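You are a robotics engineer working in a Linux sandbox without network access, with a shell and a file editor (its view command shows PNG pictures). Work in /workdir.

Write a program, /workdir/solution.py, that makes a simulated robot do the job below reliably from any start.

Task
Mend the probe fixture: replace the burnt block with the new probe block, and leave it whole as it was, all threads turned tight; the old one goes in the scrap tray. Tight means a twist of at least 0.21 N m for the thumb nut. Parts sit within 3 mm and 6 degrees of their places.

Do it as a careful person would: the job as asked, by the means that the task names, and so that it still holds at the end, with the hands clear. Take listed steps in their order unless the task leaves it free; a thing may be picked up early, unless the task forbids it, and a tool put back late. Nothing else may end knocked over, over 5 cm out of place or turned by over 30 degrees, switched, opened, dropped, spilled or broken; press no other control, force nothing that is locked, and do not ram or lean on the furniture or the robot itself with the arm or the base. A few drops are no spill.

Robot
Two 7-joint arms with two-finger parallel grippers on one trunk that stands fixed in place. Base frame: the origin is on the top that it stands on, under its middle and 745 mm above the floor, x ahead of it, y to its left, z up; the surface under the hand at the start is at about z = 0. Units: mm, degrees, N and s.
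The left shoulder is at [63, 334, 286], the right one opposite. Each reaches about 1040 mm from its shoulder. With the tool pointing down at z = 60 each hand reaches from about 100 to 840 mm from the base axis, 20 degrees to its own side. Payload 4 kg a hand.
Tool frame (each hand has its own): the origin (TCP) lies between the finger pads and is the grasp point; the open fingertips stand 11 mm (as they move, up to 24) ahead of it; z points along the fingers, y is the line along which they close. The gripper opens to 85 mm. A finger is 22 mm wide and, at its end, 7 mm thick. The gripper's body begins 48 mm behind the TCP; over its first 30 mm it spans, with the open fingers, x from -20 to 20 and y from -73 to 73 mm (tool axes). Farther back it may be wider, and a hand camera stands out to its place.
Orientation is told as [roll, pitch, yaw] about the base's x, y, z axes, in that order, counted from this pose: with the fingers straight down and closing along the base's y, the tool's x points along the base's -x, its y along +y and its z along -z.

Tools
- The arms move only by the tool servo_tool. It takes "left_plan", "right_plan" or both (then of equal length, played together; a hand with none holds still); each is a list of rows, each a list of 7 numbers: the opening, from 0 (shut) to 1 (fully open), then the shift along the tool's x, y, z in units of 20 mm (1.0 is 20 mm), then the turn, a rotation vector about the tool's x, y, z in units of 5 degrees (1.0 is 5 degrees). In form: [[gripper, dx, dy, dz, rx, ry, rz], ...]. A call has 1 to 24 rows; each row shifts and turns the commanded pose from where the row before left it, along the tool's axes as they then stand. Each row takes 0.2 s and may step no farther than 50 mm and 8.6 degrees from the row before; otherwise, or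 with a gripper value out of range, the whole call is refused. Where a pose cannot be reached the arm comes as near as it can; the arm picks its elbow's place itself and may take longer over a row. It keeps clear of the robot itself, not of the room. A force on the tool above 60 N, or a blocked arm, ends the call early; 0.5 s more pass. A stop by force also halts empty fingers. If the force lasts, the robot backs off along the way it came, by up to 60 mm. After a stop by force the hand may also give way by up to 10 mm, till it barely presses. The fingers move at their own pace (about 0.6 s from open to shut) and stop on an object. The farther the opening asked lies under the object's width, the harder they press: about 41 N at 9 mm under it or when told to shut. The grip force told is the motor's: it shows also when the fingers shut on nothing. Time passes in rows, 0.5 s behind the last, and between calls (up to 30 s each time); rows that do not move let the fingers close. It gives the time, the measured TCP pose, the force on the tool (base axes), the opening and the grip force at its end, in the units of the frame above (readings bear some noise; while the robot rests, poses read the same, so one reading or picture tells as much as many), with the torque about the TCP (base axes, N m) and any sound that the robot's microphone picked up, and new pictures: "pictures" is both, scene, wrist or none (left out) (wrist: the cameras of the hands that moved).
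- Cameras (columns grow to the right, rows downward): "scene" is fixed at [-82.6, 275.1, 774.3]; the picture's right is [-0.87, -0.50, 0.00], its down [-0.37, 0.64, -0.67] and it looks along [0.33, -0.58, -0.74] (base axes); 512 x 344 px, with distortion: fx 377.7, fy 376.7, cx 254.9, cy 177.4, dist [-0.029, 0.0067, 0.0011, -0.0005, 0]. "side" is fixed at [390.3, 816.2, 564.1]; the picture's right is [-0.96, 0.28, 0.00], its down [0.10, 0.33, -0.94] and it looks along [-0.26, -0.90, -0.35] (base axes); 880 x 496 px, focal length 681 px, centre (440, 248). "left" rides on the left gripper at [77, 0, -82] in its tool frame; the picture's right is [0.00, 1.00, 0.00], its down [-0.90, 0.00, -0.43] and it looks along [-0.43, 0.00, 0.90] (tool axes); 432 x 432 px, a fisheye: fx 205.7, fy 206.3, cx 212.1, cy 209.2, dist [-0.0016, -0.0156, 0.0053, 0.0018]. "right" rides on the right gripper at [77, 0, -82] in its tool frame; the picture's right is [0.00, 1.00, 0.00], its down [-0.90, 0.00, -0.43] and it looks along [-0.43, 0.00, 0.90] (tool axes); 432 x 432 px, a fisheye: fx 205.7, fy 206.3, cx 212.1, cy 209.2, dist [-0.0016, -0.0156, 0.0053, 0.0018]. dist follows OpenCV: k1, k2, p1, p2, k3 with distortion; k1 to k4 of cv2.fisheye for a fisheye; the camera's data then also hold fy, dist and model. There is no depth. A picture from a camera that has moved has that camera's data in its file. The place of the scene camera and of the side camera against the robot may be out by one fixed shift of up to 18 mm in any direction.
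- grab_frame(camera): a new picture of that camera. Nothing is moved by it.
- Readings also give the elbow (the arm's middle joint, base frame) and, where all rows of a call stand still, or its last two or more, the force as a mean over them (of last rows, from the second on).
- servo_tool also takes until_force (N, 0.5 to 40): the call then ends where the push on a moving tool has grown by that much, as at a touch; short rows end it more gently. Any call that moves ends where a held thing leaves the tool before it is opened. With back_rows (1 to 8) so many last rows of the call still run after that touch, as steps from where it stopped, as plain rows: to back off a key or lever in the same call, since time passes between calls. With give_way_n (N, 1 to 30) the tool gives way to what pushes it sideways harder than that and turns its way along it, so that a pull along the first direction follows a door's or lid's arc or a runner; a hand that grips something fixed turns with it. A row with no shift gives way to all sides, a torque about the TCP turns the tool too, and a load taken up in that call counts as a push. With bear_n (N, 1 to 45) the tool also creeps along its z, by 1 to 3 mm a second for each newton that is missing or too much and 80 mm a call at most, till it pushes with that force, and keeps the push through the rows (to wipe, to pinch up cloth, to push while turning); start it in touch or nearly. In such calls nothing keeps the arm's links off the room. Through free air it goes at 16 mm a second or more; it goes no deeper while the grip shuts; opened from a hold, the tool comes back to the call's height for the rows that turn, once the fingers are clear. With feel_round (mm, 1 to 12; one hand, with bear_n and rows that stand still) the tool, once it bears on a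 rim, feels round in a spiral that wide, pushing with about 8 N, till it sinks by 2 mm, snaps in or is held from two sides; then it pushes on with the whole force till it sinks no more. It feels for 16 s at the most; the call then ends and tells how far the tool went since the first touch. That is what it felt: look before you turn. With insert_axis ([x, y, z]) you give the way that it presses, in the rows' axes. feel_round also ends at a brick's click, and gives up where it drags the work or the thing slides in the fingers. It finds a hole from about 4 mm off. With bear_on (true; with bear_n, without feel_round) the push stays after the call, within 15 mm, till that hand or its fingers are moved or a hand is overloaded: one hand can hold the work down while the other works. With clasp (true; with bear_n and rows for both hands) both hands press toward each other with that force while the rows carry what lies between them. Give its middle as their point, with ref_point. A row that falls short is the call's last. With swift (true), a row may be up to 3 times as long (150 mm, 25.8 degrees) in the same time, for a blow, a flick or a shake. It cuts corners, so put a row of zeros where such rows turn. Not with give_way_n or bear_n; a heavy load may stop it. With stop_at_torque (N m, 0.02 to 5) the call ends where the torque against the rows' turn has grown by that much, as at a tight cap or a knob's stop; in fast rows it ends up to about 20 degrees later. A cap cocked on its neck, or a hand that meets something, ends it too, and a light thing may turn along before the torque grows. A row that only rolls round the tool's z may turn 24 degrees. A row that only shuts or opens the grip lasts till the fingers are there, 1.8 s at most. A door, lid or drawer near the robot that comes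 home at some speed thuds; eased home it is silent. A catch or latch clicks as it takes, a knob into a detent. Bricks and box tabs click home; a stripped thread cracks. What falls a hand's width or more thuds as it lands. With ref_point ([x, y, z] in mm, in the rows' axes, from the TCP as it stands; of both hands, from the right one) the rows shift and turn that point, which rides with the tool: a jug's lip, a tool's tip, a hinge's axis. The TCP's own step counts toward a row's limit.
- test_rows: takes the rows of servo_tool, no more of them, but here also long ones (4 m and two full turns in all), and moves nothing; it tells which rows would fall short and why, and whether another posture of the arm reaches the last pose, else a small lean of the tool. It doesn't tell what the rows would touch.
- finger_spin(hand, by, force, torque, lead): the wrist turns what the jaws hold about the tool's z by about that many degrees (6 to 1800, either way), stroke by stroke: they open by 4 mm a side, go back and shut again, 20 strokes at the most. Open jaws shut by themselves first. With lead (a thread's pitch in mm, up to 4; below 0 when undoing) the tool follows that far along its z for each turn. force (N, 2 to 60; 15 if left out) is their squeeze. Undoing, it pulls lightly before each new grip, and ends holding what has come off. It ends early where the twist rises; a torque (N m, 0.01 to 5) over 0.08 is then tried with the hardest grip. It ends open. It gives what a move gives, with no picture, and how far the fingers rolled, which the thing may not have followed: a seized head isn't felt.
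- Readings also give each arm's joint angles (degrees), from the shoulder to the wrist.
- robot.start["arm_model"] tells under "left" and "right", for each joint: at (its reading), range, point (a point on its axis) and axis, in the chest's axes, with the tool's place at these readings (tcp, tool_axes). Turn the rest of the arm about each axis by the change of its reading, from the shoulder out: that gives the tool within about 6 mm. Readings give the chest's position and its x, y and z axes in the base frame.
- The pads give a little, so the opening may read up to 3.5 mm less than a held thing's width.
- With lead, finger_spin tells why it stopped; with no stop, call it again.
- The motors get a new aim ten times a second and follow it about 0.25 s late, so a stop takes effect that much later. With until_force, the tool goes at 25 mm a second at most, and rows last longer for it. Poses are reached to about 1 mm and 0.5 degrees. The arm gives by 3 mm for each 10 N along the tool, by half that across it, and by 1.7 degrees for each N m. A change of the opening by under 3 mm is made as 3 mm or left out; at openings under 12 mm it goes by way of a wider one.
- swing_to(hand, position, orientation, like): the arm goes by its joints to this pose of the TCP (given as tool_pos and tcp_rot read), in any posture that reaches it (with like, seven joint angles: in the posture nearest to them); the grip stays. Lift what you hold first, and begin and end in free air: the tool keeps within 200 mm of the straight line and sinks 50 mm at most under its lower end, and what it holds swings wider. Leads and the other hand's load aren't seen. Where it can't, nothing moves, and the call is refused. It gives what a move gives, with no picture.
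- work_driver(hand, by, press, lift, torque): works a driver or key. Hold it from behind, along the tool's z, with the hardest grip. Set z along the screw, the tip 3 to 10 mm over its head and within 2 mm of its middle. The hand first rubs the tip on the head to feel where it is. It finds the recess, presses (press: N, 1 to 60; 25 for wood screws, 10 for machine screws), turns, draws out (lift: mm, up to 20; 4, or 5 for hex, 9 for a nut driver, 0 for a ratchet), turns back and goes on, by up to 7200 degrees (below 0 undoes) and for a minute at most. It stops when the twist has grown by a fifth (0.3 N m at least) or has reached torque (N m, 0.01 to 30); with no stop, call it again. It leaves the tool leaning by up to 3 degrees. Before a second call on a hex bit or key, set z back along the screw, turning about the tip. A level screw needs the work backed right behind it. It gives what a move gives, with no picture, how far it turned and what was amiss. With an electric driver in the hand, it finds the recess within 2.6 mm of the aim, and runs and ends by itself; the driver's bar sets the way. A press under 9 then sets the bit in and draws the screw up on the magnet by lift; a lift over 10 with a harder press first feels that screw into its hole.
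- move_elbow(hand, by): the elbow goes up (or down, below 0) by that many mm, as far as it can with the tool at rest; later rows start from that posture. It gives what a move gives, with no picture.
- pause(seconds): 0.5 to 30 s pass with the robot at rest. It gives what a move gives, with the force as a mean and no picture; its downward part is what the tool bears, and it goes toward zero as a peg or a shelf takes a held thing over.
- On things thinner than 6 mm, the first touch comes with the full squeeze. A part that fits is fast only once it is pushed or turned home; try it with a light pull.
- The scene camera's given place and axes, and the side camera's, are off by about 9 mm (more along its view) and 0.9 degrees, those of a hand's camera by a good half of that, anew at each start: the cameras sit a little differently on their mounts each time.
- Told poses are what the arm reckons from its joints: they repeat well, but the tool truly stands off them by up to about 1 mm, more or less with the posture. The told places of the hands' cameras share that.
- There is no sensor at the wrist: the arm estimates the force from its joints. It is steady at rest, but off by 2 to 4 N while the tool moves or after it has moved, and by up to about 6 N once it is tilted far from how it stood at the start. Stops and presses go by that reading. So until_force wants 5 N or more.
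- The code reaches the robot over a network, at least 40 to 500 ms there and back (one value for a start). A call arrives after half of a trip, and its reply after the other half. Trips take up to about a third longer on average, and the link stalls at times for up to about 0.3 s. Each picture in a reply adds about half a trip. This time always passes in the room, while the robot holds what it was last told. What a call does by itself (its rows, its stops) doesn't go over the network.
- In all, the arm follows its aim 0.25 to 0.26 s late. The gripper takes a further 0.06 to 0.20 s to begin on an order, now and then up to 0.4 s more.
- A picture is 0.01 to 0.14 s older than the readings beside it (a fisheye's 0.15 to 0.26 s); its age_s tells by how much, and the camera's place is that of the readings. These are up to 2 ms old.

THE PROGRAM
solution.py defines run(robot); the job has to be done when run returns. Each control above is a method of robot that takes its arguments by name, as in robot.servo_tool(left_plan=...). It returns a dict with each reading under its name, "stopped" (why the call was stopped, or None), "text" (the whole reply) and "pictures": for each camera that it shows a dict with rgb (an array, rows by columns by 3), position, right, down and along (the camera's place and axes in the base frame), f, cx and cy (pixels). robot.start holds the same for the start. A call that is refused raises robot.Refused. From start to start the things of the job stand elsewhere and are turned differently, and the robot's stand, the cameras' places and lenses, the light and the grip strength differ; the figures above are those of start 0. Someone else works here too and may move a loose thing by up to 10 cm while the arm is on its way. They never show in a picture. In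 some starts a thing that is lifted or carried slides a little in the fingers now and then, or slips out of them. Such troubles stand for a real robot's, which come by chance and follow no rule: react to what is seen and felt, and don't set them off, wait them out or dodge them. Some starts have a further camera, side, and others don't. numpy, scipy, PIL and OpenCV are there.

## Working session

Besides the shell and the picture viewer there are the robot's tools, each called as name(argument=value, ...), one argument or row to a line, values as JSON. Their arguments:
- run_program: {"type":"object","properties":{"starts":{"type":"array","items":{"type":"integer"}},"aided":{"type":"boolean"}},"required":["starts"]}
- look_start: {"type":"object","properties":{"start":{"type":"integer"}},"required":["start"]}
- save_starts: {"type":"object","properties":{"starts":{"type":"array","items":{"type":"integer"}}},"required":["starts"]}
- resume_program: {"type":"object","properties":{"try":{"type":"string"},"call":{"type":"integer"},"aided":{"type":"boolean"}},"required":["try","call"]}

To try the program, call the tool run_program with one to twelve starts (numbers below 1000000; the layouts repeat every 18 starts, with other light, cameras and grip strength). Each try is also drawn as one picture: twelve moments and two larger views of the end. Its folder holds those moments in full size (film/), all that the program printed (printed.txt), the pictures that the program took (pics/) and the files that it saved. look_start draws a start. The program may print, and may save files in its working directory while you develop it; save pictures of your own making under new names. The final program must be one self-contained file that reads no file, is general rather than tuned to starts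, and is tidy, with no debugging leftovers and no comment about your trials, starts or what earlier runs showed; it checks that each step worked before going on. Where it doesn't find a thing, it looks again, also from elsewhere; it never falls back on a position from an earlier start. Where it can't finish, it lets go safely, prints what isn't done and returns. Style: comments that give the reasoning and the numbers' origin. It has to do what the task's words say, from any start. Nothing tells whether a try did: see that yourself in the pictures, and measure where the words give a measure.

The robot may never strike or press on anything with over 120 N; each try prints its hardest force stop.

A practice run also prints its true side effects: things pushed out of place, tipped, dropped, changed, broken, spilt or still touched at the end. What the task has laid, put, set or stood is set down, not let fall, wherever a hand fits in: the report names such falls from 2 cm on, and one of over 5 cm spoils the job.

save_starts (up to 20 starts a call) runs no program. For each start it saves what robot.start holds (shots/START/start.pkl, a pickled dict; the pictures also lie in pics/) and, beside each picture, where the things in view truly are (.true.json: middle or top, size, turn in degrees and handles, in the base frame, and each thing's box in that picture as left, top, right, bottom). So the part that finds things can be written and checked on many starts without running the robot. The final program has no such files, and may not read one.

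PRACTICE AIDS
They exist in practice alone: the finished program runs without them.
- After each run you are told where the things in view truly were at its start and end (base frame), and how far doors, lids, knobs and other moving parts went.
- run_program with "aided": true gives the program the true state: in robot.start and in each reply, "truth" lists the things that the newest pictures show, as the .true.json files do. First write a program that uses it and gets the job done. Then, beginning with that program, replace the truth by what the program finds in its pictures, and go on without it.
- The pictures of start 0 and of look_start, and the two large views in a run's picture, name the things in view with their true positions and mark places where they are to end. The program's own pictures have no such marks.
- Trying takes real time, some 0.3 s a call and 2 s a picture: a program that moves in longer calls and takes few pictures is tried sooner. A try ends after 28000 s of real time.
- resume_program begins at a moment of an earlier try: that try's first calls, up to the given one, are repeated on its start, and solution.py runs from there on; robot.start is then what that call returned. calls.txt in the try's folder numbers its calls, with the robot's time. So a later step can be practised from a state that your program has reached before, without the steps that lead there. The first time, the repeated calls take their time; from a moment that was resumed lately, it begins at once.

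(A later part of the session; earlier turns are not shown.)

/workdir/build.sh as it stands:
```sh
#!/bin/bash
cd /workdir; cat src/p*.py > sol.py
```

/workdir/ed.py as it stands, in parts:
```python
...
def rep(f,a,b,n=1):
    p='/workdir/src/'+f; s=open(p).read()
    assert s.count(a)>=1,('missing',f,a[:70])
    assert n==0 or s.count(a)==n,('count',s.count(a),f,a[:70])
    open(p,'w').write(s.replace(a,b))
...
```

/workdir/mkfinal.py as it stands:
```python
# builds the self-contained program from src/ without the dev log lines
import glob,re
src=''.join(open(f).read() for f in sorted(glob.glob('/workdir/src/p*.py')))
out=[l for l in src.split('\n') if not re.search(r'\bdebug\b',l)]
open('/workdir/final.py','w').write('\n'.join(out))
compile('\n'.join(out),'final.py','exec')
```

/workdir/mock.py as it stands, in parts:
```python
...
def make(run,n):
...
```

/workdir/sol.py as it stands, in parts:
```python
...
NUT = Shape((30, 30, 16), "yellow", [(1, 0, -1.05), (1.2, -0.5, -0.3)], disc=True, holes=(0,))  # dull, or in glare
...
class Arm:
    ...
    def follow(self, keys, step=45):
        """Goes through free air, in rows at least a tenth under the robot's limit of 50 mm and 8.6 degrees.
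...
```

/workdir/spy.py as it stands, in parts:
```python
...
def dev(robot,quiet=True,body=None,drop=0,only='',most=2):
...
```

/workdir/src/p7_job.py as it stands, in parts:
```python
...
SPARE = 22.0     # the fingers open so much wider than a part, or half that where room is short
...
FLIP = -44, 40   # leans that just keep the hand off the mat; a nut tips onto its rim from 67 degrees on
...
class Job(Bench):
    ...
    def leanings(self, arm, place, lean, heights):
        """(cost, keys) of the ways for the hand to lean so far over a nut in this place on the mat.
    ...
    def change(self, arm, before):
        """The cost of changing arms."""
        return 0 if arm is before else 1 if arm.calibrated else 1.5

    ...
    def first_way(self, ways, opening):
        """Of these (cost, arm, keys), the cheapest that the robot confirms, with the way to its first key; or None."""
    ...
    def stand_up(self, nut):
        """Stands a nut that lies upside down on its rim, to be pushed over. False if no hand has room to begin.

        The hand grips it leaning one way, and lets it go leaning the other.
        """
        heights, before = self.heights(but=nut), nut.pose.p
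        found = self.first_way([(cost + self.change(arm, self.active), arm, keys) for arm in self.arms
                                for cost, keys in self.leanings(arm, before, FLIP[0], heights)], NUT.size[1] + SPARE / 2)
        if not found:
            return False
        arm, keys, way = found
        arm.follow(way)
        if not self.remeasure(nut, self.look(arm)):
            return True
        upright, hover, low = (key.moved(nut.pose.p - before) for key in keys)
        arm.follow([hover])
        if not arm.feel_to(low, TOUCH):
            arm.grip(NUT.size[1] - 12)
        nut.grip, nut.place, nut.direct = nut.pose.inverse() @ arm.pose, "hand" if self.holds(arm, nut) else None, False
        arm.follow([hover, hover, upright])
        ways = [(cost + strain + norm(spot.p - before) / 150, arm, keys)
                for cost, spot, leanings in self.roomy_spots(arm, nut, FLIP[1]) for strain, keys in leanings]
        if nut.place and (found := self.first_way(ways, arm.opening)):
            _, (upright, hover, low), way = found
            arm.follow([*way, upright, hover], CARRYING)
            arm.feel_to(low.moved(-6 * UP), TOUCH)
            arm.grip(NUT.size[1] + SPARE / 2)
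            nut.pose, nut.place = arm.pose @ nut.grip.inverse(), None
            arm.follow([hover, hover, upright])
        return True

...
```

```bash
cd /workdir && cat src/p5_arm.py src/p4_room.py; cat exp2.py; cat dev_solution.py; cat lg.sh sm.sh
```

```text
# ---------------------------------------------------------------------------------------------
# Moving an arm.

UPPER_ARM, FOREARM, WRIST = 420.8, 314.4, 309.5  # from the arm model; the last is wrist to TCP
FULL_OPENING = 85.0
CAMERA = np.array([77.0, 0.0, -82.0])  # in tool axes


class Trouble(Exception):
    """A step did not work out. It may be tried again."""


class Link:
    """Calls the robot's controls and keeps the newest readings."""

    def __init__(self, robot):
        self.robot, self.readings = robot, dict(robot.start)

    def __call__(self, control, **arguments):
        try:
            reply = getattr(self.robot, control)(**arguments)
        except self.robot.Refused as refusal:
            raise Trouble(f"{control} was refused: {refusal}") from None
        self.readings.update(reply)
        return reply


def between(start, keys, step, angle):
    """Poses along the way through the keys, at most a step and an angle apart."""
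    poses = []
    for key in keys:
        distance, rotation = start.gap(key)
        count = max(1, int(np.ceil(max(distance / step, rotation / angle))))
        poses += [start.toward(key, i / count) for i in range(1, count + 1)]
        start = key
    return poses


class Arm:
    def __init__(self, link, name):
        self.link, self.name, self.side = link, name, 1 if name == "left" else -1
        self.shoulder = np.add(link.readings["chest position"], link.readings["arm_model"][name]["point"][1])
        self.mount = np.zeros(6)  # the camera's true place against its told one
        self.calibrated = False
        self.casts = []           # the mat's colour in each of its pictures
        self.aim = self.pose      # the commanded pose, from which rows count
        self.opening = FULL_OPENING
        self.parked = False
        self.wall = np.inf        # how far the wall on its side is from the shoulder

    def reading(self, key):
        return self.link.readings[f"{self.name}_{key}"]

    @property
    def pose(self):
        rotation = Rotation.from_euler("xyz", self.reading("tcp_rot"), degrees=True)
        return Pose(self.reading("tool_pos"), rotation.as_matrix() @ DOWN)

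    @property
    def width(self):
        return self.reading("grip_width")

    def wrist(self, pose):
        return pose.p - WRIST * pose.R[..., 2] - self.shoulder

    def stretch(self, places):
        """0 for a place on the bench in the middle of an upright hand's reach, 1 at its inner or outer limit."""
        return np.abs(norm(places[..., :2] - self.shoulder[:2]) - 480) / 210

    def twist(self, pose):
        """About the last joint's angle: zero with the camera pointing away from the shoulder."""
        return wrap(pose.yaw - bearing(self.wrist(pose)))

    def heading(self, pose):
        """The tool's yaw, counted so that a turn between two never takes the last joint through its stop."""
        return bearing(self.wrist(pose)) + self.twist(pose)

    def bend(self, pose):
        """The angle from the forearm down to the tool, with the elbow at its highest. At zero the wrist flips over."""
        wrist = self.wrist(pose)
        length, out = np.clip(norm(wrist), 200, 730), norm(wrist[..., :2])
        fold = np.arcsin((length ** 2 + FOREARM ** 2 - UPPER_ARM ** 2) / (2 * length * FOREARM))
        lean = np.arctan2((pose.R[..., :2, 2] * wrist[..., :2]).sum(-1) / out, -pose.R[..., 2, 2])
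        return np.degrees(np.arctan2(wrist[..., 2], out) + fold - lean)

    def elbow_room(self, pose):
        """How far the elbow, 60 in radius, stays from the wall. As the tool rolls it swings up to 60 degrees aside."""
        length = np.clip(norm(self.wrist(pose)), 200, 730)
        x, y, z = np.moveaxis(self.wrist(pose), -1, 0) / length
        along = (UPPER_ARM ** 2 - FOREARM ** 2 + length ** 2) / (2 * length)
        aside = np.sqrt(UPPER_ARM ** 2 - along ** 2) * (0.87 * np.abs(x) - 0.5 * self.side * y * z) / np.hypot(x, y)
        return self.wall - 60 - self.side * y * along - aside

    def berth(self, pose):
        """How far the hand is from where the robot stops it for its own body, or the elbow from the wall.

        With its camera the hand is about a circle 22 off its axis, whose middle test_rows keeps 130
        from an arm's base, 95 from an upper arm and 78 from the mast's foot.
        """
        middle, z = (pose.p + 22 * pose.R[..., 0] - 100 * pose.R[..., 2])[..., :2], pose.p[..., 2]
        to_arm = norm(np.abs(middle) - np.abs(self.shoulder[:2])) - np.where(z < 250, 130, 95)
        return np.min([to_arm, norm(middle) - np.where(z < 100, 78, 0), self.elbow_room(pose)], 0)

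    def in_range(self, pose):
        """The elbow's range lets the wrist be 254 to 722 from the shoulder; it is kept from behind the mast.

        The last joint ends at 175 degrees, of which 25 are left for the elbow's swing. The wrist must not flip.
        """
        wrist = self.wrist(pose)
        reached = (np.abs(norm(wrist) - 488) <= 234) & (wrist[..., 0] > -100)
        return reached & (np.abs(self.twist(pose)) <= 150) & (self.bend(pose) > 2)

    def strain(self, pose):
        """Small where the arm is at ease, growing near each of its limits and infinite beyond them.

        The berth is an estimate, so 8 less may be tried.
        """
        stretch, twist, berth = (norm(self.wrist(pose)) - 488) / 234, self.twist(pose) / 150, self.berth(pose)
        strain = (3 * stretch ** 8 + 2 * twist ** 4
                  + np.maximum(3 - berth, 0) / 6 + np.maximum(12 - self.bend(pose), 0) / 10)
        return np.where((berth > -8) & self.in_range(pose), strain, np.inf)[()]

    def arc(self, start, goal):
        """Keys of the straight way from pose to pose, a quarter turn apart at most."""
        heading = self.heading(start)
        if abs(self.twist(start)) > 155:  # near the stop, the forearm tells on which side of it the joint is
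            forearm = bearing(self.shoulder + self.wrist(start) - self.reading("elbow"))
            heading = forearm + wrap(start.yaw - forearm)
        yaw = self.heading(goal) - heading
        count = int(abs(yaw) / 90) + 1
        return [start.toward(goal.spun(-yaw), i / count).spun(yaw * i / count) for i in range(1, count + 1)]

    def rows(self, poses):
        steps = [a.inverse() @ b for a, b in zip([self.aim, *poses], poses)]
        return [np.r_[self.opening / FULL_OPENING, step.p / 20, turn_of(step.R) / 5].tolist() for step in steps]

    def still(self, count=1):
        return [[self.opening / FULL_OPENING, 0, 0, 0, 0, 0, 0]] * count

    def obstacle(self, keys):
        """Asks the robot: the index of the first of these poses that it can't get to, or None."""
        moves = [i for i, before in enumerate([self.aim, *keys[:-1]]) if max(before.gap(keys[i])) > 0.1]
        rows = self.rows([keys[i] for i in moves])
        short = rows and re.search(r"row (\d+)", self.link("test_rows", **{f"{self.name}_plan": rows})["text"])
        return moves[int(short[1]) - 1] if short else None

    def play(self, rows, **options):
        """Runs rows and gives the reason if they were stopped."""
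        self.parked = False
        for batch in (rows[i:i + 24] for i in range(0, len(rows), 24)):
            stopped = self.link("servo_tool", **{f"{self.name}_plan": batch}, **options)["stopped"]
            for row in batch:
                self.aim = self.aim.nudged(np.multiply(row[1:], [20, 20, 20, 5, 5, 5]))
            distance, angle = self.aim.gap(self.pose)
            if stopped or distance > 12 or angle > 4:  # the robot then commands the pose that it reached
                self.aim = self.pose
                return stopped or "the arm fell short"
        return None

    def follow(self, keys, step=45):
        """Goes through free air, in rows at least a tenth under the robot's limit of 50 mm and 8.6 degrees.

        The commanded pose isn't told, and half a degree of error in it makes 4 mm over a long way.
        So its estimate is drawn toward the pose reached, and a miss is made up for.
        """
        for way in (keys, keys[-1:], keys[-1:]):
            poses = between(self.aim, way, step, 7.8) + way[-1:]
            while poses:
                # The elbow may swing by 20 a row, so it is watched near a wall, when it is low and in a lean.
                ahead = Pose.stack(poses)
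                easy = self.elbow_room(ahead).min() > 30 and self.elbow_gap() > 140 and ahead.R[:, 2, 2].max() < -0.9
                count = 24 if easy else 6
                if stopped := self.play(self.rows(poses[:count])):
                    raise Trouble(stopped)
                if poses := poses[count:]:
                    self.raise_elbow()
            self.aim = self.aim.toward(self.pose, 0.25)
            if self.pose.gap(keys[-1])[0] < 2:
                return
            self.aim = Pose(self.pose.p, self.aim.R)
        raise Trouble("the arm fell short")

    def elbow_gap(self):
        """How far the elbow, 60 in radius, is from the wall or over the leaflet's ridge."""
        _, y, z = self.reading("elbow")
        return min(self.wall - self.side * (y - self.shoulder[1]), z - 265) - 60

    def raise_elbow(self):
        """The elbow swings aside and down as the tool rolls to and fro."""
        if (gap := self.elbow_gap()) < 100:
            self.link("move_elbow", hand=self.name, by=175 - gap)

    def feel_to(self, goal, force, via=()):
        """Moves slowly to a pose. True if a touch of this force ended it sooner."""
        stopped = self.play(self.rows(between(self.aim, [*via, goal], 4, 8)), until_force=force)
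        if stopped and "as much as was asked" not in stopped:
            raise Trouble(stopped)
        return bool(stopped)

    def press(self, along=(), **options):
        """Bears down with 8 N, as deep as that takes the tool, on the spot or along these poses."""
        self.play(self.rows(along) or self.still(4), bear_n=8, **options)
        self.aim = self.pose
        self.feel_to(self.aim.moved(-3 * UP), 5)  # after a stop at a touch the commanded pose is known again

    def grip(self, opening):
        self.opening = float(np.clip(opening, 0, FULL_OPENING))
        self.play(self.still(2))

    def roll(self, angle, rise=0.0, step=23.5):
        """Rows that turn a downward tool anticlockwise as seen from above, and raise it."""
        count = max(1, int(np.ceil(abs(angle) / step)))
        return [[self.opening / FULL_OPENING, 0, 0, -rise / count / 20, 0, 0, -angle / count / 5]] * count

    def look(self):
        return View(self.link("grab_frame", camera=self.name)["pictures"][self.name], self)

    def park(self):
        """Leans the upper arm back by 18 degrees and holds the hand high and to the side.

        That lets the other hand work right next to this arm's base. The forearm swings out as
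        far as keeps the hand, 100 in radius, 70 from the wall.
        """
        swing = np.degrees(np.arcsin(np.clip((self.wall - 170) / FOREARM, 0, 0.65)))
        elbow = self.shoulder + turn([0, -18, 0]) @ (UPPER_ARM * UP)
        wrist = elbow + turn([0, 0, self.side * swing]) @ turn([0, -20, 0]) @ [FOREARM, 0, 0]
        reply = self.link("swing_to", hand=self.name, position=(wrist - WRIST * UP).tolist(),
                          orientation=[0.0, 0.0, float(wrap(self.side * swing + 180))],
                          like=[0.0, -18.0, float(swing), 88.0, 0.0, 110.0, 0.0])
        self.aim, self.parked = self.pose, True
        if reply["stopped"]:
            raise Trouble(reply["stopped"])


class Roadmap:
    """Ways from one pose to another through a coarse grid of poses. Low and short ones come first."""

    def __init__(self, arm, room, heights, load, start, goal):
        self.arm, self.room, self.heights, self.load = arm, room, heights, load
        ends, low = (start, goal), min(start.p[2], goal.p[2])
        nodes = [end.moved(rise * UP) for rise in (0, 20, 45, 80, 130, 200) for end in ends]
        columns = len(nodes)
        ys, twists = [end.p[1] for end in ends], [arm.twist(end) for end in ends]
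        grid = itertools.product(range(110, 351, 60), np.arange(min(ys) - 140, max(ys) + 141, 70))
        for place in [*np.linspace(start.p[:2], goal.p[:2], 5), *grid]:
            for end, twist in zip(ends * 2, [*twists, np.mean(twists) - 45, np.mean(twists) + 45]):
                pose = Pose([*place, low], end.R).spun(bearing(place - arm.shoulder[:2]) + twist - end.yaw)
                lowest = low + max(10 - room.clearance(heights, load, pose), 0)
                # 135 clears the fixture with a part in the hand, and 345 the leaflet.
                nodes += [pose.at_height(z) for z in sorted({lowest, max(lowest, 135), max(lowest, 345)})]
        self.berth = min(4, arm.berth(start), arm.berth(goal)) - 1
        usable = self.reachable(Pose.stack(nodes))
        self.nodes = [node for i, node in enumerate(nodes) if usable[i] or i < columns]
        nodes = Pose.stack(self.nodes)
        length, headings = norm(nodes.p[:, None] - nodes.p), arm.heading(nodes)
        height = (nodes.p[:, None, 2] + nodes.p[:, 2]) / 2 - low
        self.cost = 40 + length * (1 + height / 300) + 0.7 * np.abs(headings[:, None] - headings)
        if len(load) > 1:  # a part is best carried low and over bare mat, where a fall does least harm
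            risk = np.clip(1 - room.depth(heights[1] == 0) / (norm(load[1][:, :2]).max() + 20), 0, 1)
            under = [room.read(risk, share * nodes.p[:, None] + (1 - share) * nodes.p)
                     for share in (0.1, 0.3, 0.5, 0.7, 0.9)]
            self.cost += length * (height / 40 + 3 * np.mean(under, 0))
        length[:columns, :columns] = 0
        self.cost[length > 300] = np.inf
        self.to_goal = csgraph.dijkstra(self.cost, indices=1)
        self.clear = {(0, i) for i in range(2, columns, 2)}  # straight up is clear from wherever the hand is

    def reachable(self, poses):
        return self.arm.in_range(poses) & (self.arm.berth(poses) > self.berth)

    def passable(self, i, j):
        keys = [self.nodes[i], *self.arm.arc(self.nodes[i], self.nodes[j])]
        for a, b in zip(keys, keys[1:]):
            count = int(max(np.divide(a.gap(b), (10, 6)))) + 1
            way = a.toward(b, np.arange(1, count + 1) / count)
            if not self.reachable(way).all() or self.room.clearance(self.heights, self.load, way).min() < 5:
                return False
        return True

    def search(self):
        """The legs of a way as pairs of nodes, or None. It is A*, checking a leg only when it is needed."""
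        spent, came_from = {0: 0.0}, {}
        for _ in range(1500):
            done = list(spent)
            total = np.array(list(spent.values()))[:, None] + self.cost[done] + 1.3 * self.to_goal
            total[:, done] = np.inf
            row, j = np.unravel_index(np.argmin(total), total.shape)
            i = done[row]
            if total[row, j] == np.inf:
                break
            if (i, j) in self.clear or self.passable(i, j):
                self.clear.add((i, j))
                spent[j], came_from[j] = spent[i] + self.cost[i, j], i
            else:
                self.cost[i, j] = np.inf
            if 1 in spent:
                legs = [(came_from[1], 1)]
                while legs[0][0] != 0:
                    legs.insert(0, (came_from[legs[0][0]], legs[0][0]))
                return legs
        return None

    def way(self, before=(), then=()):
        """Keys of a way that the robot confirms, also with the keys before it and those after it; or None."""
        for _ in range(8):
            legs = self.search()
            if legs is None:
                break
            arcs = [self.arm.arc(self.nodes[i], self.nodes[j]) for i, j in legs]
            # The arm lags and would cut a corner, so it rests there for a row.
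            keys, owners = zip(*[(key, leg) for leg, arc in zip(legs, arcs) for key in [*arc, arc[-1]]][:-1])
            short = self.arm.obstacle([*before, *keys, *then])
            if short is None:
                return list(keys)
            if not 0 <= short - len(before) < len(keys):
                break
            i, j = owners[short - len(before)]
            self.cost[i if j == 1 else slice(None), j] = np.inf
        return None


# ---------------------------------------------------------------------------------------------
# The room: where the mat is bare, and how high things stand.

class Room:
    """A height map of the bench, made from where pictures show the mat and where they never do."""

    CELL = 4.0
    TALLEST = 280.0  # the leaflet is 265 high
    SLOPE = 2.9      # it is a tent that leans away from the robot, up 265 in 96

    def __init__(self, shoulders):
        self.cells = level_grid(np.arange(-160, 760, self.CELL), np.arange(-1000, 1000, self.CELL), 0)
        x, y = self.cells[..., 0], self.cells[..., 1]
        self.seen, self.pale = np.zeros(x.shape, bool), np.zeros(x.shape, bool)
        # The robot's mast with foot and bracket, and its arms' bases, each with 5 mm to spare.
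        self.robot = np.where((x < 72) & (np.abs(y) < 40), 126.0, np.where(np.hypot(x, y) < 57, 95.0, 0.0))
        self.robot[(x < 15) & (np.abs(y) < 28)] = 700
        for shoulder in shoulders:
            self.robot[norm(self.cells[..., :2] - shoulder[:2]) < 55] = 220
        self.snug = self.fixed = self.bench = self.bare = self.openness = self.walls = None

    def distance(self, shape, pose):
        """How far each cell is from the footprint of a thing, which may lean."""
        levels = np.linspace(0, shape.height, 1 + int(pose.tilt / 15))
        return np.min([shape.outside(flat(*pose(z * UP), pose.yaw).inverse()(self.cells)) for z in levels], 0)

    def depth(self, area):
        """How far each cell of an area is from its border."""
        return ndimage.distance_transform_edt(area) * self.CELL

    def take_in(self, view, bodies):
        """Adds a picture. bodies are the (shape, pose) of known things, which hide only mat."""
        labels, _ = ndimage.label(view.classes["green"])
        mat = (labels > 0) & (np.bincount(labels.ravel())[labels] > 300)  # green specks may be print
        for shape, pose in bodies:
            mat |= view.cover(pose(shape.hull), 4) & ~view.classes["pale"]
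            self.seen |= self.distance(shape, pose) < 6
        pixels = view.project(self.cells)
        self.seen |= view.sample(mat & view.clear, pixels) > 0.9
        self.pale |= view.sample(view.classes["pale"] & view.clear, pixels) > 0.9

        x, y = self.cells[..., 0], self.cells[..., 1]
        xs, ys = x[self.seen.sum(1) > 20, 0], y[0, self.seen.sum(0) > 20]
        if len(xs) == 0 or len(ys) == 0:
            return
        self.walls = (ys.min(), ys.max())  # walls stand right behind the mat's far edge and ends
        inside = (x <= xs.max()) & (y >= ys.min()) & (y <= ys.max())
        hidden = ndimage.binary_opening(~self.seen, np.ones((3, 3))) & (x > xs.min())
        # Mat shows under the tent's ends, so all that lies behind a large hidden patch counts as
        # covered, widening by a cell in three for a leaflet that stands askew. Nearer than 160
        # the mat is hidden by the robot itself, or by something low.
        large = ndimage.binary_opening(hidden & inside & (x > 160), np.ones((8, 8)))
        large = ndimage.binary_dilation(large, iterations=4, mask=hidden)
        behind = np.zeros(x.shape)
        for row in range(1, len(behind)):
            before = ndimage.maximum_filter1d(behind[row - 1], 3 if row % 3 == 0 else 1)
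            behind[row] = np.where((before > 0) | large[row], before + self.CELL, 0)
        top = np.maximum(np.minimum(self.SLOPE * behind, self.TALLEST), 45.0 * hidden)
        carton = large & ~ndimage.binary_dilation(self.pale, iterations=4)  # 100 high, with upright sides
        self.snug = np.where(inside, np.maximum(top, 105.0 * carton), 2000.0)
        self.fixed = ndimage.maximum_filter(self.snug, 5)  # the same with a margin of 8
        self.bench = inside & (x > xs.min())
        self.bare = (self.fixed == 0) & (self.robot == 0) & (x > xs.min() + 25)  # well off the bench's edge
        self.openness = self.depth((self.fixed < 60) & (self.robot == 0) & (x > xs.min()))

    def heights(self, bodies):
        """Height maps for a hand and for what it holds, with these things, each 4 mm larger than it is.

        The robot keeps its hands off its own body, but doesn't see what they hold.
        """
        heights = self.fixed.copy()
        for shape, pose in bodies:
            d = self.distance(shape, pose)
            solid = (d < 4) & (d > -TRAY_WALL - 4) if shape is TRAY else d < 4
            heights[solid] = np.maximum(heights[solid], pose(shape.hull)[:, 2].max() + 4)
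        return heights, np.maximum(heights, self.robot)

    def leeway(self, bodies):
        """For each cell, how far the bare mat reaches around it."""
        bare = self.bare.copy()
        for shape, pose in bodies:
            bare &= self.distance(shape, pose) > 0
        return self.depth(bare)

    def read(self, grid, points):
        index = np.round((points[..., :2] - self.cells[0, 0, :2]) / self.CELL).astype(int)
        return grid[np.clip(index[..., 0], 0, grid.shape[0] - 1), np.clip(index[..., 1], 0, grid.shape[1] - 1)]

    def in_sight(self, camera):
        """The cells of the bench where nothing tall hides a part from this place, seen at most 60 degrees aslant."""
        tall, sight = np.maximum(self.snug, self.robot), self.bench & (norm(camera - self.cells) < 2 * camera[2])
        for z in range(50, int(min(camera[2], self.TALLEST)), 20):
            sight &= self.read(tall, self.cells + (camera - self.cells) * (z - 15) / (camera[2] - 15)) < z
        return sight

    def clearance(self, heights, load, pose):
        """How far a load is above the height maps. It is the hand's points and those of what it holds."""
        placed = [pose(points) for points in load]
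        return np.min([(points[..., 2] - self.read(grid, points)).min(-1) for grid, points in zip(heights, placed)], 0)
# dev: takes parts off, then drops one again and again on its way between fixture and mat, and lets the program recover
import sys,random,os,re; sys.path.insert(0,'/workdir')
import numpy as np
def make(which,rounds):
  def body(spy):
    import sol
    from sol import Trouble,UP,flat
    j=sol.Job(spy); j.survey(); rng=random.Random(os.getcwd()); res=[]
    w=which(int(re.findall(r'\d+',os.getcwd())[-1])) if callable(which) else which
    spy.log('#. CWD',os.getcwd())
    try:
        order={'nut':j.nuts[:1],'nut2':j.nuts[1:],'plate':[*j.nuts,j.plate],'burnt':[*j.nuts,j.plate],'fresh':[*j.nuts,j.plate]}[w]
        for t in order: j.bring(t,'mat')
        if w=='fresh': j.bring(j.burnt,'tray')
        th={'nut':j.nuts[0],'nut2':j.nuts[1],'plate':j.plate,'burnt':j.burnt,'fresh':j.fresh}[w]
        for k in range(rounds):
            th.stops=[]; home=th.home; th.home='fixture'
            if th.place=='fixture': j.bring(th,'mat')
            for _ in range(12):
                try:
                    if th.place=='hand': 
                        if th.direct: break
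                        j.set_aside(j.active,th)
                    elif th.place is None: j.search(th)
                    else: j.pick(th,th.home)
                except Trouble as e: sol.print('Trouble',e); j.back_off(th)
            else: raise Trouble('loop')
            arm=j.active
            i,keys=j.carry(arm,th,th.grip,j.targets(th)); th.home=home
            if keys is None: j.set_aside(arm,th); continue
            poses=sol.between(arm.aim,keys,sol.CARRYING,7.8); n=max(len(poses)-rng.choice([0,1,1,2,2,3,3,4,5,6]),1); rows=arm.rows(poses[:n]); out=rng.random()<.5 and w!='fresh' or w=='burnt'
            o=(th.shape.size[1]+6)/85
            try:
                if out:   # on the way out: from over its seat back along the way
                    arm.follow(keys,sol.CARRYING); back=poses[::-1][1:len(poses)-n+3] or poses[-1:]; rows=arm.rows(back)
                rows=rows[:-2]+[[o]+r[1:] for r in rows[-2:]]
                arm.play(rows)
            except Trouble: pass
            arm.opening=o*85; arm.play(arm.still(3))
            spy.log('#. DROP',k,np.round(arm.pose.p)); th.pose,th.place=arm.pose@th.grip.inverse(),None
            t0=spy.t; j.back_off(th)
            if w=='burnt': th.home='fixture'
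            j.search(th)
            if th.place!='fixture': j.bring(th,'mat')
            th.home=home; res.append(round(spy.t-t0))
    except Trouble as e: res.append(str(e)[:80])
    print(w,res); j.finish()
  return body
import sys; sys.path.insert(0,'/workdir')
import spy
def run(robot): spy.dev(robot)
#!/bin/bash
# lg.sh run_start from to [width]
awk -v a=$2 -v b=$3 '{ if ($1+0>0) n=$1+0; if (n>=a && n<=b) print }' /workdir/runs/$1/log.txt | sed 's/, /,/g; s/stopped in row//; s/(left hand)//; s/(right hand)//; s/; the commanded pose[a-zA-Z ,'"'"']*//; s/the force on the tool changed by as much as was asked/force/; s/hand would fall short//' | cut -c1-${4:-200}
#!/bin/bash
# sm.sh run from to thing : one line per examination / action
./ev.sh $1 $2 $3 "$4" | python3 -c "
import sys,re
last=''
for l in sys.stdin:
    l=l.rstrip()
    if re.match(r'#\. (depth|faces|fixture|between|flipped|grip)',l): continue
    if 'search/watch' in l and 'STOP' not in l: last=l; continue
    if l.startswith('#. locate') and last:
        w=last.split(); print(w[0],w[2],' '.join(w[5:])[:70],'=>',l[10:].replace('burnt block','').replace('probe block','').replace('guide plate','')); last=''; continue
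    print(re.sub(' +',' ',l)[:140])
"
```

```bash
cd /workdir && cp -r src src_bak_034 && cat > /tmp/e.py <<'EOF'
from ed import *
rep('src/p7_job.py','''        found = self.first_way([(cost + self.change(arm, self.active), arm, keys) for arm in self.arms
                                for cost, keys in self.leanings(arm, before, FLIP[0], heights)], NUT.size[1] + SPARE / 2)
        if not found:
            return False
''','''        ways = [(cost + self.change(arm, self.active) + 4 * (arm in nut.unfit), arm, keys)
                for arm in self.arms for cost, keys in self.leanings(arm, before, FLIP[0], heights)]
        if not (found := self.first_way(ways, NUT.size[1] + SPARE / 2)):
            return False
''')
rep('src/p7_job.py','''            arm.follow([hover, hover, upright])
        return True
''','''            arm.follow([hover, hover, upright])
        elif nut.place:  # it is set down as it is, for the other arm to try
            nut.unfit.add(arm)
        return True
''')
EOF
PYTHONPATH=. python /tmp/e.py; cat ed.py; grep -n "unfit" src/*.py
```

```text
import sys
def rep(f,a,b,n=1):
    p='/workdir/src/'+f; s=open(p).read()
    assert s.count(a)>=1,('missing',f,a[:70])
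    assert n==0 or s.count(a)==n,('count',s.count(a),f,a[:70])
    open(p,'w').write(s.replace(a,b))
def cut(f,a,b,new):
    """replace from start of a up to (not including) b"""
    p='/workdir/src/'+f; s=open(p).read(); i=s.index(a); j=s.index(b,i+1) if b else len(s)
    open(p,'w').write(s[:i]+new+s[j:])
src/p2_shapes.py:162:        self.unfit = set()    # arms that turned out to have no room to work on it
src/p7_job.py:126:                thing.unfit.add(arm)
src/p7_job.py:137:                    total = cost + onward + self.change(taker, arm) + 4 * (taker in thing.unfit)
src/p7_job.py:194:            extra = self.change(arm, self.active) + 4 * (arm in thing.unfit)
src/p7_job.py:404:            nut.unfit.add(arm)Traceback (most recent call last):
  File "/tmp/e.py", line 2, in <module>
    rep('src/p7_job.py','''        found = self.first_way([(cost + self.change(arm, self.active), arm, keys) for arm in self.arms
    ~~~^^^^^^^^^^^^^^^^^^^^^^^^^^^^^^^^^^^^^^^^^^^^^^^^^^^^^^^^^^^^^^^^^^^^^^^^^^^^^^^^^^^^^^^^^^^^^^^^^^^^^^^^^^^^^^^^^^^^^^^^^^
                                    for cost, keys in self.leanings(arm, before, FLIP[0], heights)], NUT.size[1] + SPARE / 2)
                                    ^^^^^^^^^^^^^^^^^^^^^^^^^^^^^^^^^^^^^^^^^^^^^^^^^^^^^^^^^^^^^^^^^^^^^^^^^^^^^^^^^^^^^^^^^
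    ...<5 lines>...
                return False
                ^^^^^^^^^^^^
    ''')
    ^^^^
  File "/workdir/ed.py", line 3, in rep
    p='/workdir/src/'+f; s=open(p).read()
                           ~~~~^^^
FileNotFoundError: [Errno 2] No such file or directory: '/workdir/src/src/p7_job.py'
```

```bash
cd /workdir && sed -i "s#'src/p7_job.py'#'p7_job.py'#" /tmp/e.py && PYTHONPATH=. python /tmp/e.py && ./build.sh && python mkfinal.py && python unused.py; awk 'length>120' final.py | head; cat > solution.py <<'EOF'
import sys; sys.path.insert(0,'/workdir')
import spy, exp2
def run(robot): spy.dev(robot,body=exp2.make(lambda s:['nut','nut2'][s%2],4))
EOF
```

```text
unused def run
no self lookout
no self note
no self grips
no self change
no self holds
no self stroke
no self tighten
no self underside
```

run_program(
  starts=[80,81,98,99,116,117,100,101],
  aided=true,
)

```text
start 80: the program ran to its end; ended at 541 s after 307 calls; force stops 0; side effects: none; picture: runs/035_start80/film.png
truly, at the start (base frame, mm): probe block middle [46.0, 114.0, 15.0], turned -166.0 degrees; guide plate middle [177.0, -65.0, 45.0], turned -90.0 degrees; thumb nut middle [177.0, -3.0, 58.0], turned -90.0 degrees; thumb nut middle [177.0, -127.0, 58.0], turned -90.0 degrees; burnt block middle [177.0, -65.0, 39.0], turned -90.0 degrees; scrap tray top [197.0, -371.0, 4.0], turned -95.0 degrees; leaflet middle [372.0, 11.0, 133.0], turned -73.0 degrees; small pin carton middle [537.0, -565.0, 50.0], turned -89.0 degrees; scrap tray middle [197.0, -371.0, 20.0], turned -95.0 degrees
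truly, at the end (base frame, mm): probe block middle [46.0, 114.0, 15.0], turned -166.0 degrees; guide plate middle [177.0, -65.0, 45.0], turned -90.0 degrees; thumb nut middle [177.0, -3.0, 58.0], turned -90.0 degrees; thumb nut middle [88.0, -170.0, 8.0], turned 179.0 degrees; burnt block middle [177.0, -65.0, 39.0], turned -90.0 degrees; scrap tray top [197.0, -371.0, 4.0], turned -95.0 degrees; leaflet middle [375.0, 16.0, 133.0], turned -74.0 degrees; small probe carton middle [547.0, 355.0, 50.0], turned -86.0 degrees
nut [48, 59, 20, 21]

sim 540.5 real 306 injected 0

start 81: the program ran to its end; ended at 688 s after 469 calls; force stops 0; side effects: none; picture: runs/035_start81/film.png
truly, at the start (base frame, mm): probe block middle [73.0, 166.0, 15.0], turned 47.0 degrees; guide plate middle [127.0, -15.0, 45.0], turned -90.0 degrees; thumb nut middle [127.0, 47.0, 58.0], turned -90.0 degrees; thumb nut middle [127.0, -77.0, 58.0], turned -90.0 degrees; burnt block middle [127.0, -15.0, 39.0], turned -90.0 degrees; scrap tray top [212.0, -315.0, 4.0], turned -103.0 degrees; leaflet middle [346.0, 55.0, 133.0], turned -103.0 degrees; scrap tray middle [212.0, -315.0, 20.0], turned -103.0 degrees; small probe carton middle [497.0, 405.0, 50.0], turned -86.0 degrees; small pin carton middle [487.0, -515.0, 50.0], turned -89.0 degrees
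truly, at the end (base frame, mm): probe block middle [73.0, 166.0, 15.0], turned 47.0 degrees; guide plate middle [127.0, -15.0, 45.0], turned -90.0 degrees; thumb nut middle [159.0, -12.0, 28.0], turned -118.0 degrees; thumb nut middle [127.0, -77.0, 58.0], turned -90.0 degrees; burnt block middle [127.0, -15.0, 39.0], turned -90.0 degrees; scrap tray top [212.0, -315.0, 4.0], turned -103.0 degrees; scrap tray middle [212.0, -315.0, 20.0], turned -103.0 degrees; small pin carton middle [487.0, -515.0, 50.0], turned -89.0 degrees
nut2 ['the thumb nut could not be brought to the mat']
[92] The thumb nut is not where it was last seen.
[385] thumb nut: the thumb nut is nowhere to be seen.
[402] thumb nut: no hand can get at the thumb nut.
[432] thumb nut: no hand can get at the thumb nut.
[447] thumb nut: no hand can get at the thumb nut.
[462] thumb nut: no hand can get at the thumb nut.
sim 688.4 real 451 injected 0

start 98: the program ran to its end; ended at 578 s after 362 calls; force stops 0; side effects: none; picture: runs/035_start98/film.png
truly, at the start (base frame, mm): probe block middle [46.0, 114.0, 15.0], turned -166.0 degrees; guide plate middle [177.0, -65.0, 45.0], turned -90.0 degrees; thumb nut middle [177.0, -3.0, 58.0], turned -90.0 degrees; thumb nut middle [177.0, -127.0, 58.0], turned -90.0 degrees; burnt block middle [177.0, -65.0, 39.0], turned -90.0 degrees; scrap tray top [197.0, -371.0, 4.0], turned -95.0 degrees; small pin carton middle [537.0, -565.0, 50.0], turned -89.0 degrees; leaflet middle [372.0, 10.0, 133.0], turned -73.0 degrees
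truly, at the end (base frame, mm): probe block middle [46.0, 114.0, 15.0], turned -166.0 degrees; guide plate middle [177.0, -65.0, 45.0], turned -90.0 degrees; thumb nut middle [177.0, -3.0, 58.0], turned -90.0 degrees; thumb nut middle [182.0, -148.0, 29.0], turned 0.0 degrees; burnt block middle [177.0, -65.0, 39.0], turned -90.0 degrees; scrap tray top [196.0, -383.0, 4.0], turned -91.0 degrees; scrap tray middle [196.0, -383.0, 20.0], turned -91.0 degrees; leaflet middle [372.0, 10.0, 133.0], turned -73.0 degrees
nut [19, 43, 'the thumb nut could not be brought to the mat']
[299] thumb nut: no hand can get at the thumb nut.
[314] thumb nut: no hand can get at the thumb nut.
[329] thumb nut: no hand can get at the thumb nut.
[344] thumb nut: no hand can get at the thumb nut.
[359] thumb nut: no hand can get at the thumb nut.
sim 577.5 real 338 injected 0

start 99: the program ran to its end; ended at 273 s after 184 calls; force stops 0; side effects: none; picture: runs/035_start99/film.png
truly, at the start (base frame, mm): probe block middle [73.0, 166.0, 15.0], turned 47.0 degrees; guide plate middle [127.0, -15.0, 45.0], turned -90.0 degrees; thumb nut middle [127.0, 47.0, 58.0], turned -90.0 degrees; thumb nut middle [127.0, -77.0, 58.0], turned -90.0 degrees; burnt block middle [127.0, -15.0, 39.0], turned -90.0 degrees; scrap tray top [212.0, -315.0, 4.0], turned -103.0 degrees; leaflet middle [346.0, 55.0, 133.0], turned -103.0 degrees; scrap tray middle [212.0, -315.0, 20.0], turned -103.0 degrees; small pin carton middle [487.0, -515.0, 50.0], turned -89.0 degrees
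truly, at the end (base frame, mm): probe block middle [73.0, 166.0, 15.0], turned 47.0 degrees; guide plate middle [127.0, -15.0, 45.0], turned -90.0 degrees; thumb nut middle [112.0, -99.0, 29.0], turned -179.0 degrees; thumb nut middle [127.0, -77.0, 58.0], turned -90.0 degrees; burnt block middle [127.0, -15.0, 39.0], turned -90.0 degrees; scrap tray top [212.0, -315.0, 4.0], turned -103.0 degrees; leaflet middle [346.0, 55.0, 133.0], turned -103.0 degrees; small probe carton middle [497.0, 405.0, 50.0], turned -86.0 degrees
nut2 ['the thumb nut could not be brought to the mat']
[87] thumb nut: no hand can get at the thumb nut.
[110] thumb nut: no hand can get at the thumb nut.
[133] thumb nut: no hand can get at the thumb nut.
[156] thumb nut: no hand can get at the thumb nut.
[179] thumb nut: no hand can get at the thumb nut.
sim 273.2 real 183 injected 0

start 116: the program ran to its end; ended at 319 s after 151 calls; force stops 0; side effects: none; picture: runs/035_start116/film.png
truly, at the start (base frame, mm): probe block middle [46.0, 114.0, 15.0], turned -166.0 degrees; guide plate middle [177.0, -65.0, 45.0], turned -90.0 degrees; thumb nut middle [177.0, -3.0, 58.0], turned -90.0 degrees; thumb nut middle [177.0, -127.0, 58.0], turned -90.0 degrees; burnt block middle [177.0, -65.0, 39.0], turned -90.0 degrees; scrap tray top [197.0, -371.0, 4.0], turned -95.0 degrees; leaflet middle [372.0, 11.0, 133.0], turned -73.0 degrees; small pin carton middle [537.0, -565.0, 50.0], turned -89.0 degrees; scrap tray middle [197.0, -371.0, 20.0], turned -95.0 degrees
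truly, at the end (base frame, mm): probe block middle [46.0, 114.0, 15.0], turned -166.0 degrees; guide plate middle [177.0, -65.0, 45.0], turned -90.0 degrees; thumb nut middle [177.0, -3.0, 58.0], turned -90.0 degrees; thumb nut middle [183.0, -152.0, 29.0], turned 167.0 degrees; burnt block middle [177.0, -65.0, 39.0], turned -90.0 degrees; scrap tray top [197.0, -371.0, 4.0], turned -95.0 degrees; scrap tray middle [197.0, -371.0, 20.0], turned -95.0 degrees; leaflet middle [372.0, 11.0, 133.0], turned -73.0 degrees
nut ['the thumb nut could not be brought to the mat']
[88] thumb nut: no hand can get at the thumb nut.
[103] thumb nut: no hand can get at the thumb nut.
[118] thumb nut: no hand can get at the thumb nut.
[133] thumb nut: no hand can get at the thumb nut.
[148] thumb nut: no hand can get at the thumb nut.
sim 318.7 real 179 injected 0

start 117: the program ran to its end; ended at 1112 s after 1111 calls; force stops 0; side effects: pf nut is still touched; picture: runs/035_start117/film.png
truly, at the start (base frame, mm): probe block middle [73.0, 166.0, 15.0], turned 47.0 degrees; guide plate middle [127.0, -15.0, 45.0], turned -90.0 degrees; thumb nut middle [127.0, 47.0, 58.0], turned -90.0 degrees; thumb nut middle [127.0, -77.0, 58.0], turned -90.0 degrees; burnt block middle [127.0, -15.0, 39.0], turned -90.0 degrees; scrap tray top [212.0, -315.0, 4.0], turned -103.0 degrees; leaflet middle [346.0, 55.0, 133.0], turned -103.0 degrees; small pin carton middle [487.0, -515.0, 50.0], turned -89.0 degrees; scrap tray middle [212.0, -315.0, 20.0], turned -103.0 degrees; small probe carton middle [497.0, 405.0, 50.0], turned -86.0 degrees
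truly, at the end (base frame, mm): probe block middle [73.0, 166.0, 15.0], turned 47.0 degrees; guide plate middle [127.0, -15.0, 45.0], turned -90.0 degrees; thumb nut middle [60.0, -8.0, 11.0], turned 20.0 degrees; thumb nut middle [127.0, -77.0, 58.0], turned -90.0 degrees; burnt block middle [127.0, -15.0, 39.0], turned -90.0 degrees; scrap tray top [212.0, -315.0, 4.0], turned -103.0 degrees; scrap tray middle [212.0, -315.0, 20.0], turned -103.0 degrees; small pin carton middle [487.0, -515.0, 50.0], turned -89.0 degrees
nut2 [87, 18, 104, 'the thumb nut could not be brought to the mat']
[188] The thumb nut is not where it was last seen.
[431] thumb nut: a finger met something on the way down to the thumb nut.
[469] thumb nut: the arm fell short.
[765] thumb nut: no hand can get at the thumb nut.
[935] thumb nut: no hand can get at the thumb nut.
[1105] thumb nut: no hand can get at the thumb nut.
sim 1112.1 real 873 injected 0

start 100: the program ran to its end; ended at 723 s after 385 calls; force stops 0; side effects: none; picture: runs/035_start100/film.png
truly, at the start (base frame, mm): probe block middle [154.0, -67.0, 15.0], turned 30.0 degrees; guide plate middle [177.0, -265.0, 45.0], turned -90.0 degrees; thumb nut middle [177.0, -203.0, 58.0], turned -90.0 degrees; thumb nut middle [177.0, -327.0, 58.0], turned -90.0 degrees; burnt block middle [177.0, -265.0, 39.0], turned -90.0 degrees; scrap tray top [151.0, -542.0, 4.0], turned -122.0 degrees; leaflet middle [426.0, -347.0, 133.0], turned -107.0 degrees; small probe carton middle [547.0, 155.0, 50.0], turned -86.0 degrees
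truly, at the end (base frame, mm): probe block middle [154.0, -67.0, 15.0], turned 30.0 degrees; guide plate middle [177.0, -265.0, 45.0], turned -90.0 degrees; thumb nut middle [177.0, -203.0, 58.0], turned -90.0 degrees; thumb nut middle [288.0, -167.0, 8.0], turned -60.0 degrees; burnt block middle [177.0, -265.0, 39.0], turned -90.0 degrees; scrap tray top [151.0, -542.0, 4.0], turned -122.0 degrees; leaflet middle [385.0, 565.0, 133.0], turned -90.0 degrees; small probe carton middle [547.0, 155.0, 50.0], turned -86.0 degrees
nut [23, 21, 55, 91]
[347] thumb nut: a finger met something on the way down to the thumb nut.
sim 723.2 real 390 injected 0

start 101: the program ran to its end; ended at 452 s after 276 calls; force stops 0; side effects: none; picture: runs/035_start101/film.png
truly, at the start (base frame, mm): probe block middle [289.0, 281.0, 15.0], turned -77.0 degrees; guide plate middle [177.0, 135.0, 45.0], turned -90.0 degrees; thumb nut middle [177.0, 197.0, 58.0], turned -90.0 degrees; thumb nut middle [177.0, 73.0, 58.0], turned -90.0 degrees; burnt block middle [177.0, 135.0, 39.0], turned -90.0 degrees; scrap tray top [212.0, -124.0, 4.0], turned -54.0 degrees; leaflet middle [460.0, 163.0, 133.0], turned -85.0 degrees; small probe carton middle [547.0, 555.0, 50.0], turned -86.0 degrees; scrap tray middle [212.0, -124.0, 20.0], turned -54.0 degrees; long red sleeve middle [165.0, 729.0, 20.0], turned -90.0 degrees; long red sleeve middle [165.0, 761.0, 20.0], turned -90.0 degrees; leaflet middle [386.0, 965.0, 133.0], turned -90.0 degrees; long red sleeve middle [129.0, 729.0, 20.0], turned -90.0 degrees; long red sleeve middle [129.0, 761.0, 20.0], turned -90.0 degrees
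truly, at the end (base frame, mm): probe block middle [289.0, 281.0, 15.0], turned -77.0 degrees; guide plate middle [177.0, 135.0, 45.0], turned -90.0 degrees; thumb nut middle [255.0, 161.0, 8.0], turned -79.0 degrees; thumb nut middle [177.0, 73.0, 58.0], turned -90.0 degrees; burnt block middle [177.0, 135.0, 39.0], turned -90.0 degrees; scrap tray top [212.0, -124.0, 4.0], turned -54.0 degrees; scrap tray middle [212.0, -124.0, 20.0], turned -54.0 degrees; leaflet middle [460.0, 163.0, 133.0], turned -85.0 degrees
nut2 [18, 42, 41, 17]

sim 452.3 real 267 injected 0
```

View /workdir/runs/035_start116/film.png

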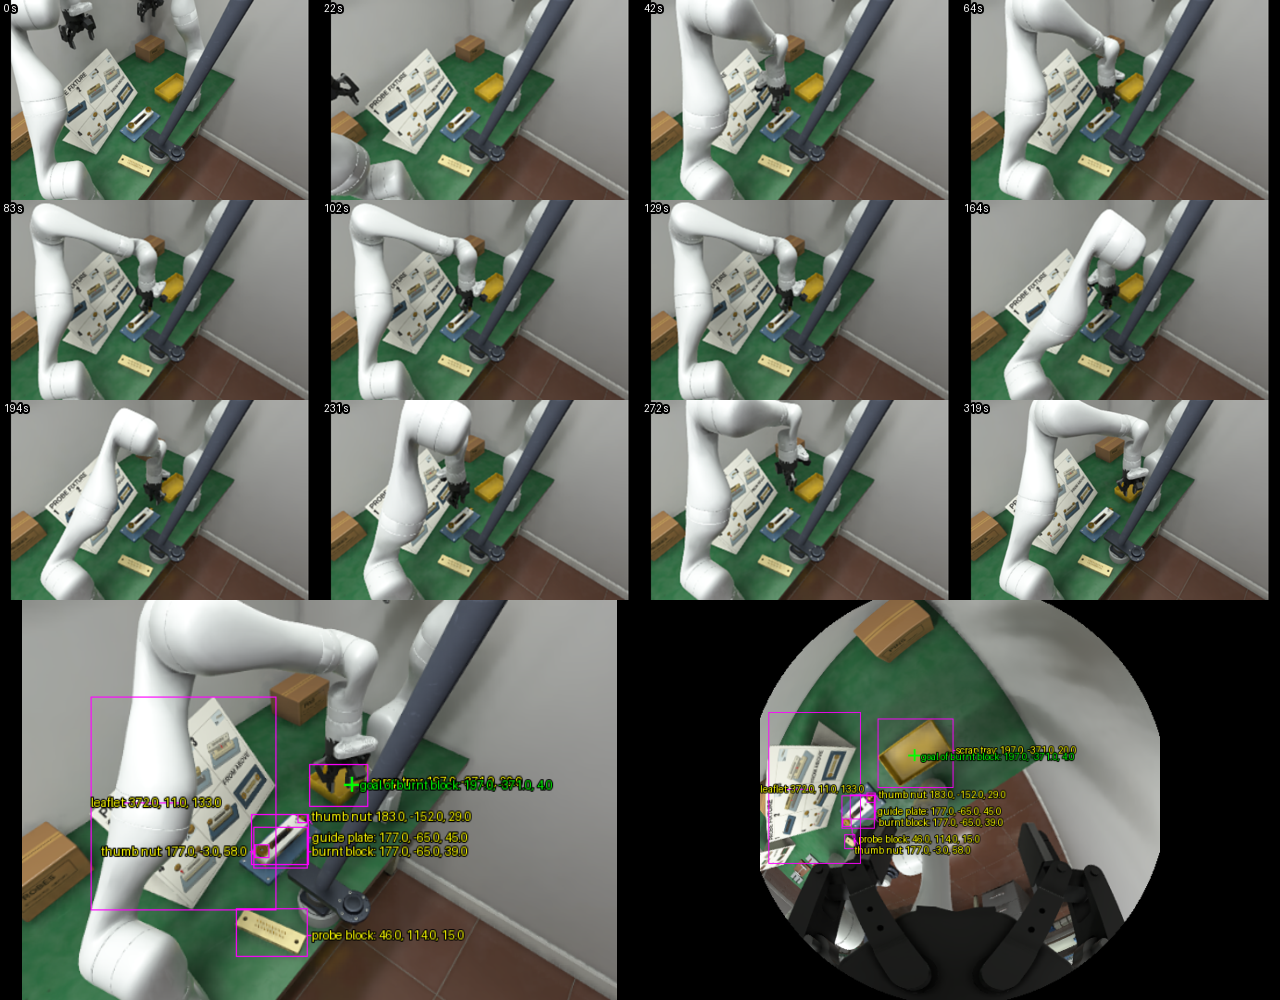

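```bash
cd /workdir && for r in 035_start116 035_start99; do echo == $r; grep -n "DROP" runs/$r/log.txt; n=$(grep -B3 DROP runs/$r/log.txt | awk '$1+0>0{n=$1+0} END{print n}'); ./sm.sh $r $n $((n+40)) "thumb nut" | head -40; done; cat ev.sh
```

```text
== 035_start116
70:#. DROP 0 [ 201. -204.   53.]
#. DROP 0 [ 201. -204. 53.]
#. review scrap tray [ 206. -372. 0.] [ 197. -371. 0.]
88 l  => [ 184.5 -143.4   30. ] 89 0.29 0.67 0.0
#. fitted [(0.4, 14, 24), (0.55, 32, 85), (0.31, 20, 12), (0.33, 31, 86)]
## Trouble with the thumb nut: no hand can get at the thumb nut.
103 l  => [ 184.7 -144.    29.9] 94 0.23 0.65 0.0
#. fitted [(0.4, 21, 19), (0.36, 32, 83), (0.36, 20, 15), (0.29, 30, 88)]
## Trouble with the thumb nut: no hand can get at the thumb nut.
== 035_start99
69:#. DROP 0 [115. -68. 104.]
#. DROP 0 [115. -68. 104.]
87 l  => [110.1 -92.6  27.8] 148 0.34 0.56 0.0
#. fitted [(0.24, 8, 6), (0.43, 18, 38), (0.31, 14, 10), (0.38, 25, 43)]
## Trouble with the thumb nut: no hand can get at the thumb nut.
110 l  => [110.8 -91.   25.4] 148 0.56 0.88 0.0
#. fitted [(0.38, -1, 11), (0.33, 12, 36), (0.43, 5, 12), (0.4, 19, 42)]
## Trouble with the thumb nut: no hand can get at the thumb nut.
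#!/bin/bash
# ev.sh run from to : notes and pictures with the truth of one thing (regex), tests counted
awk -v a=$2 -v b=$3 '{ if ($1+0>0) n=$1+0; if (n>=a && n<=b) print }' /workdir/runs/$1/log.txt | python3 -c "
import sys,re
k=sys.argv[1]; t=0; last=''
for l in sys.stdin:
    if ' TEST ' in l: t+=1; continue
    if l.startswith('#'): print(l.strip()[:120]); continue
    w=l.split()
    if len(w)<4: continue
    m=re.search(r'\[([-\d., ]+)\] \[([-\d., ]+)\] F',l)
    if m: last='@%.0f,%.0f,%.0f'%eval(m[1])+'/%.0f'%eval(m[2])[2]+' w'+re.search(r' w ([\d.]+)',l)[1]
    if 'STOP' in l and 'as much as' not in l and 'torque' not in l: print(w[0],w[2],last,l[l.index('STOP'):].strip()[:110])
    if 'None None' in l: print(w[0],w[2].replace('/look',''),w[3],last,*re.findall(r'(?:%s)\[\S+'%k,l),f'({t} tests failed)' if t else ''); t=0
" "${4:-zzz}"
```

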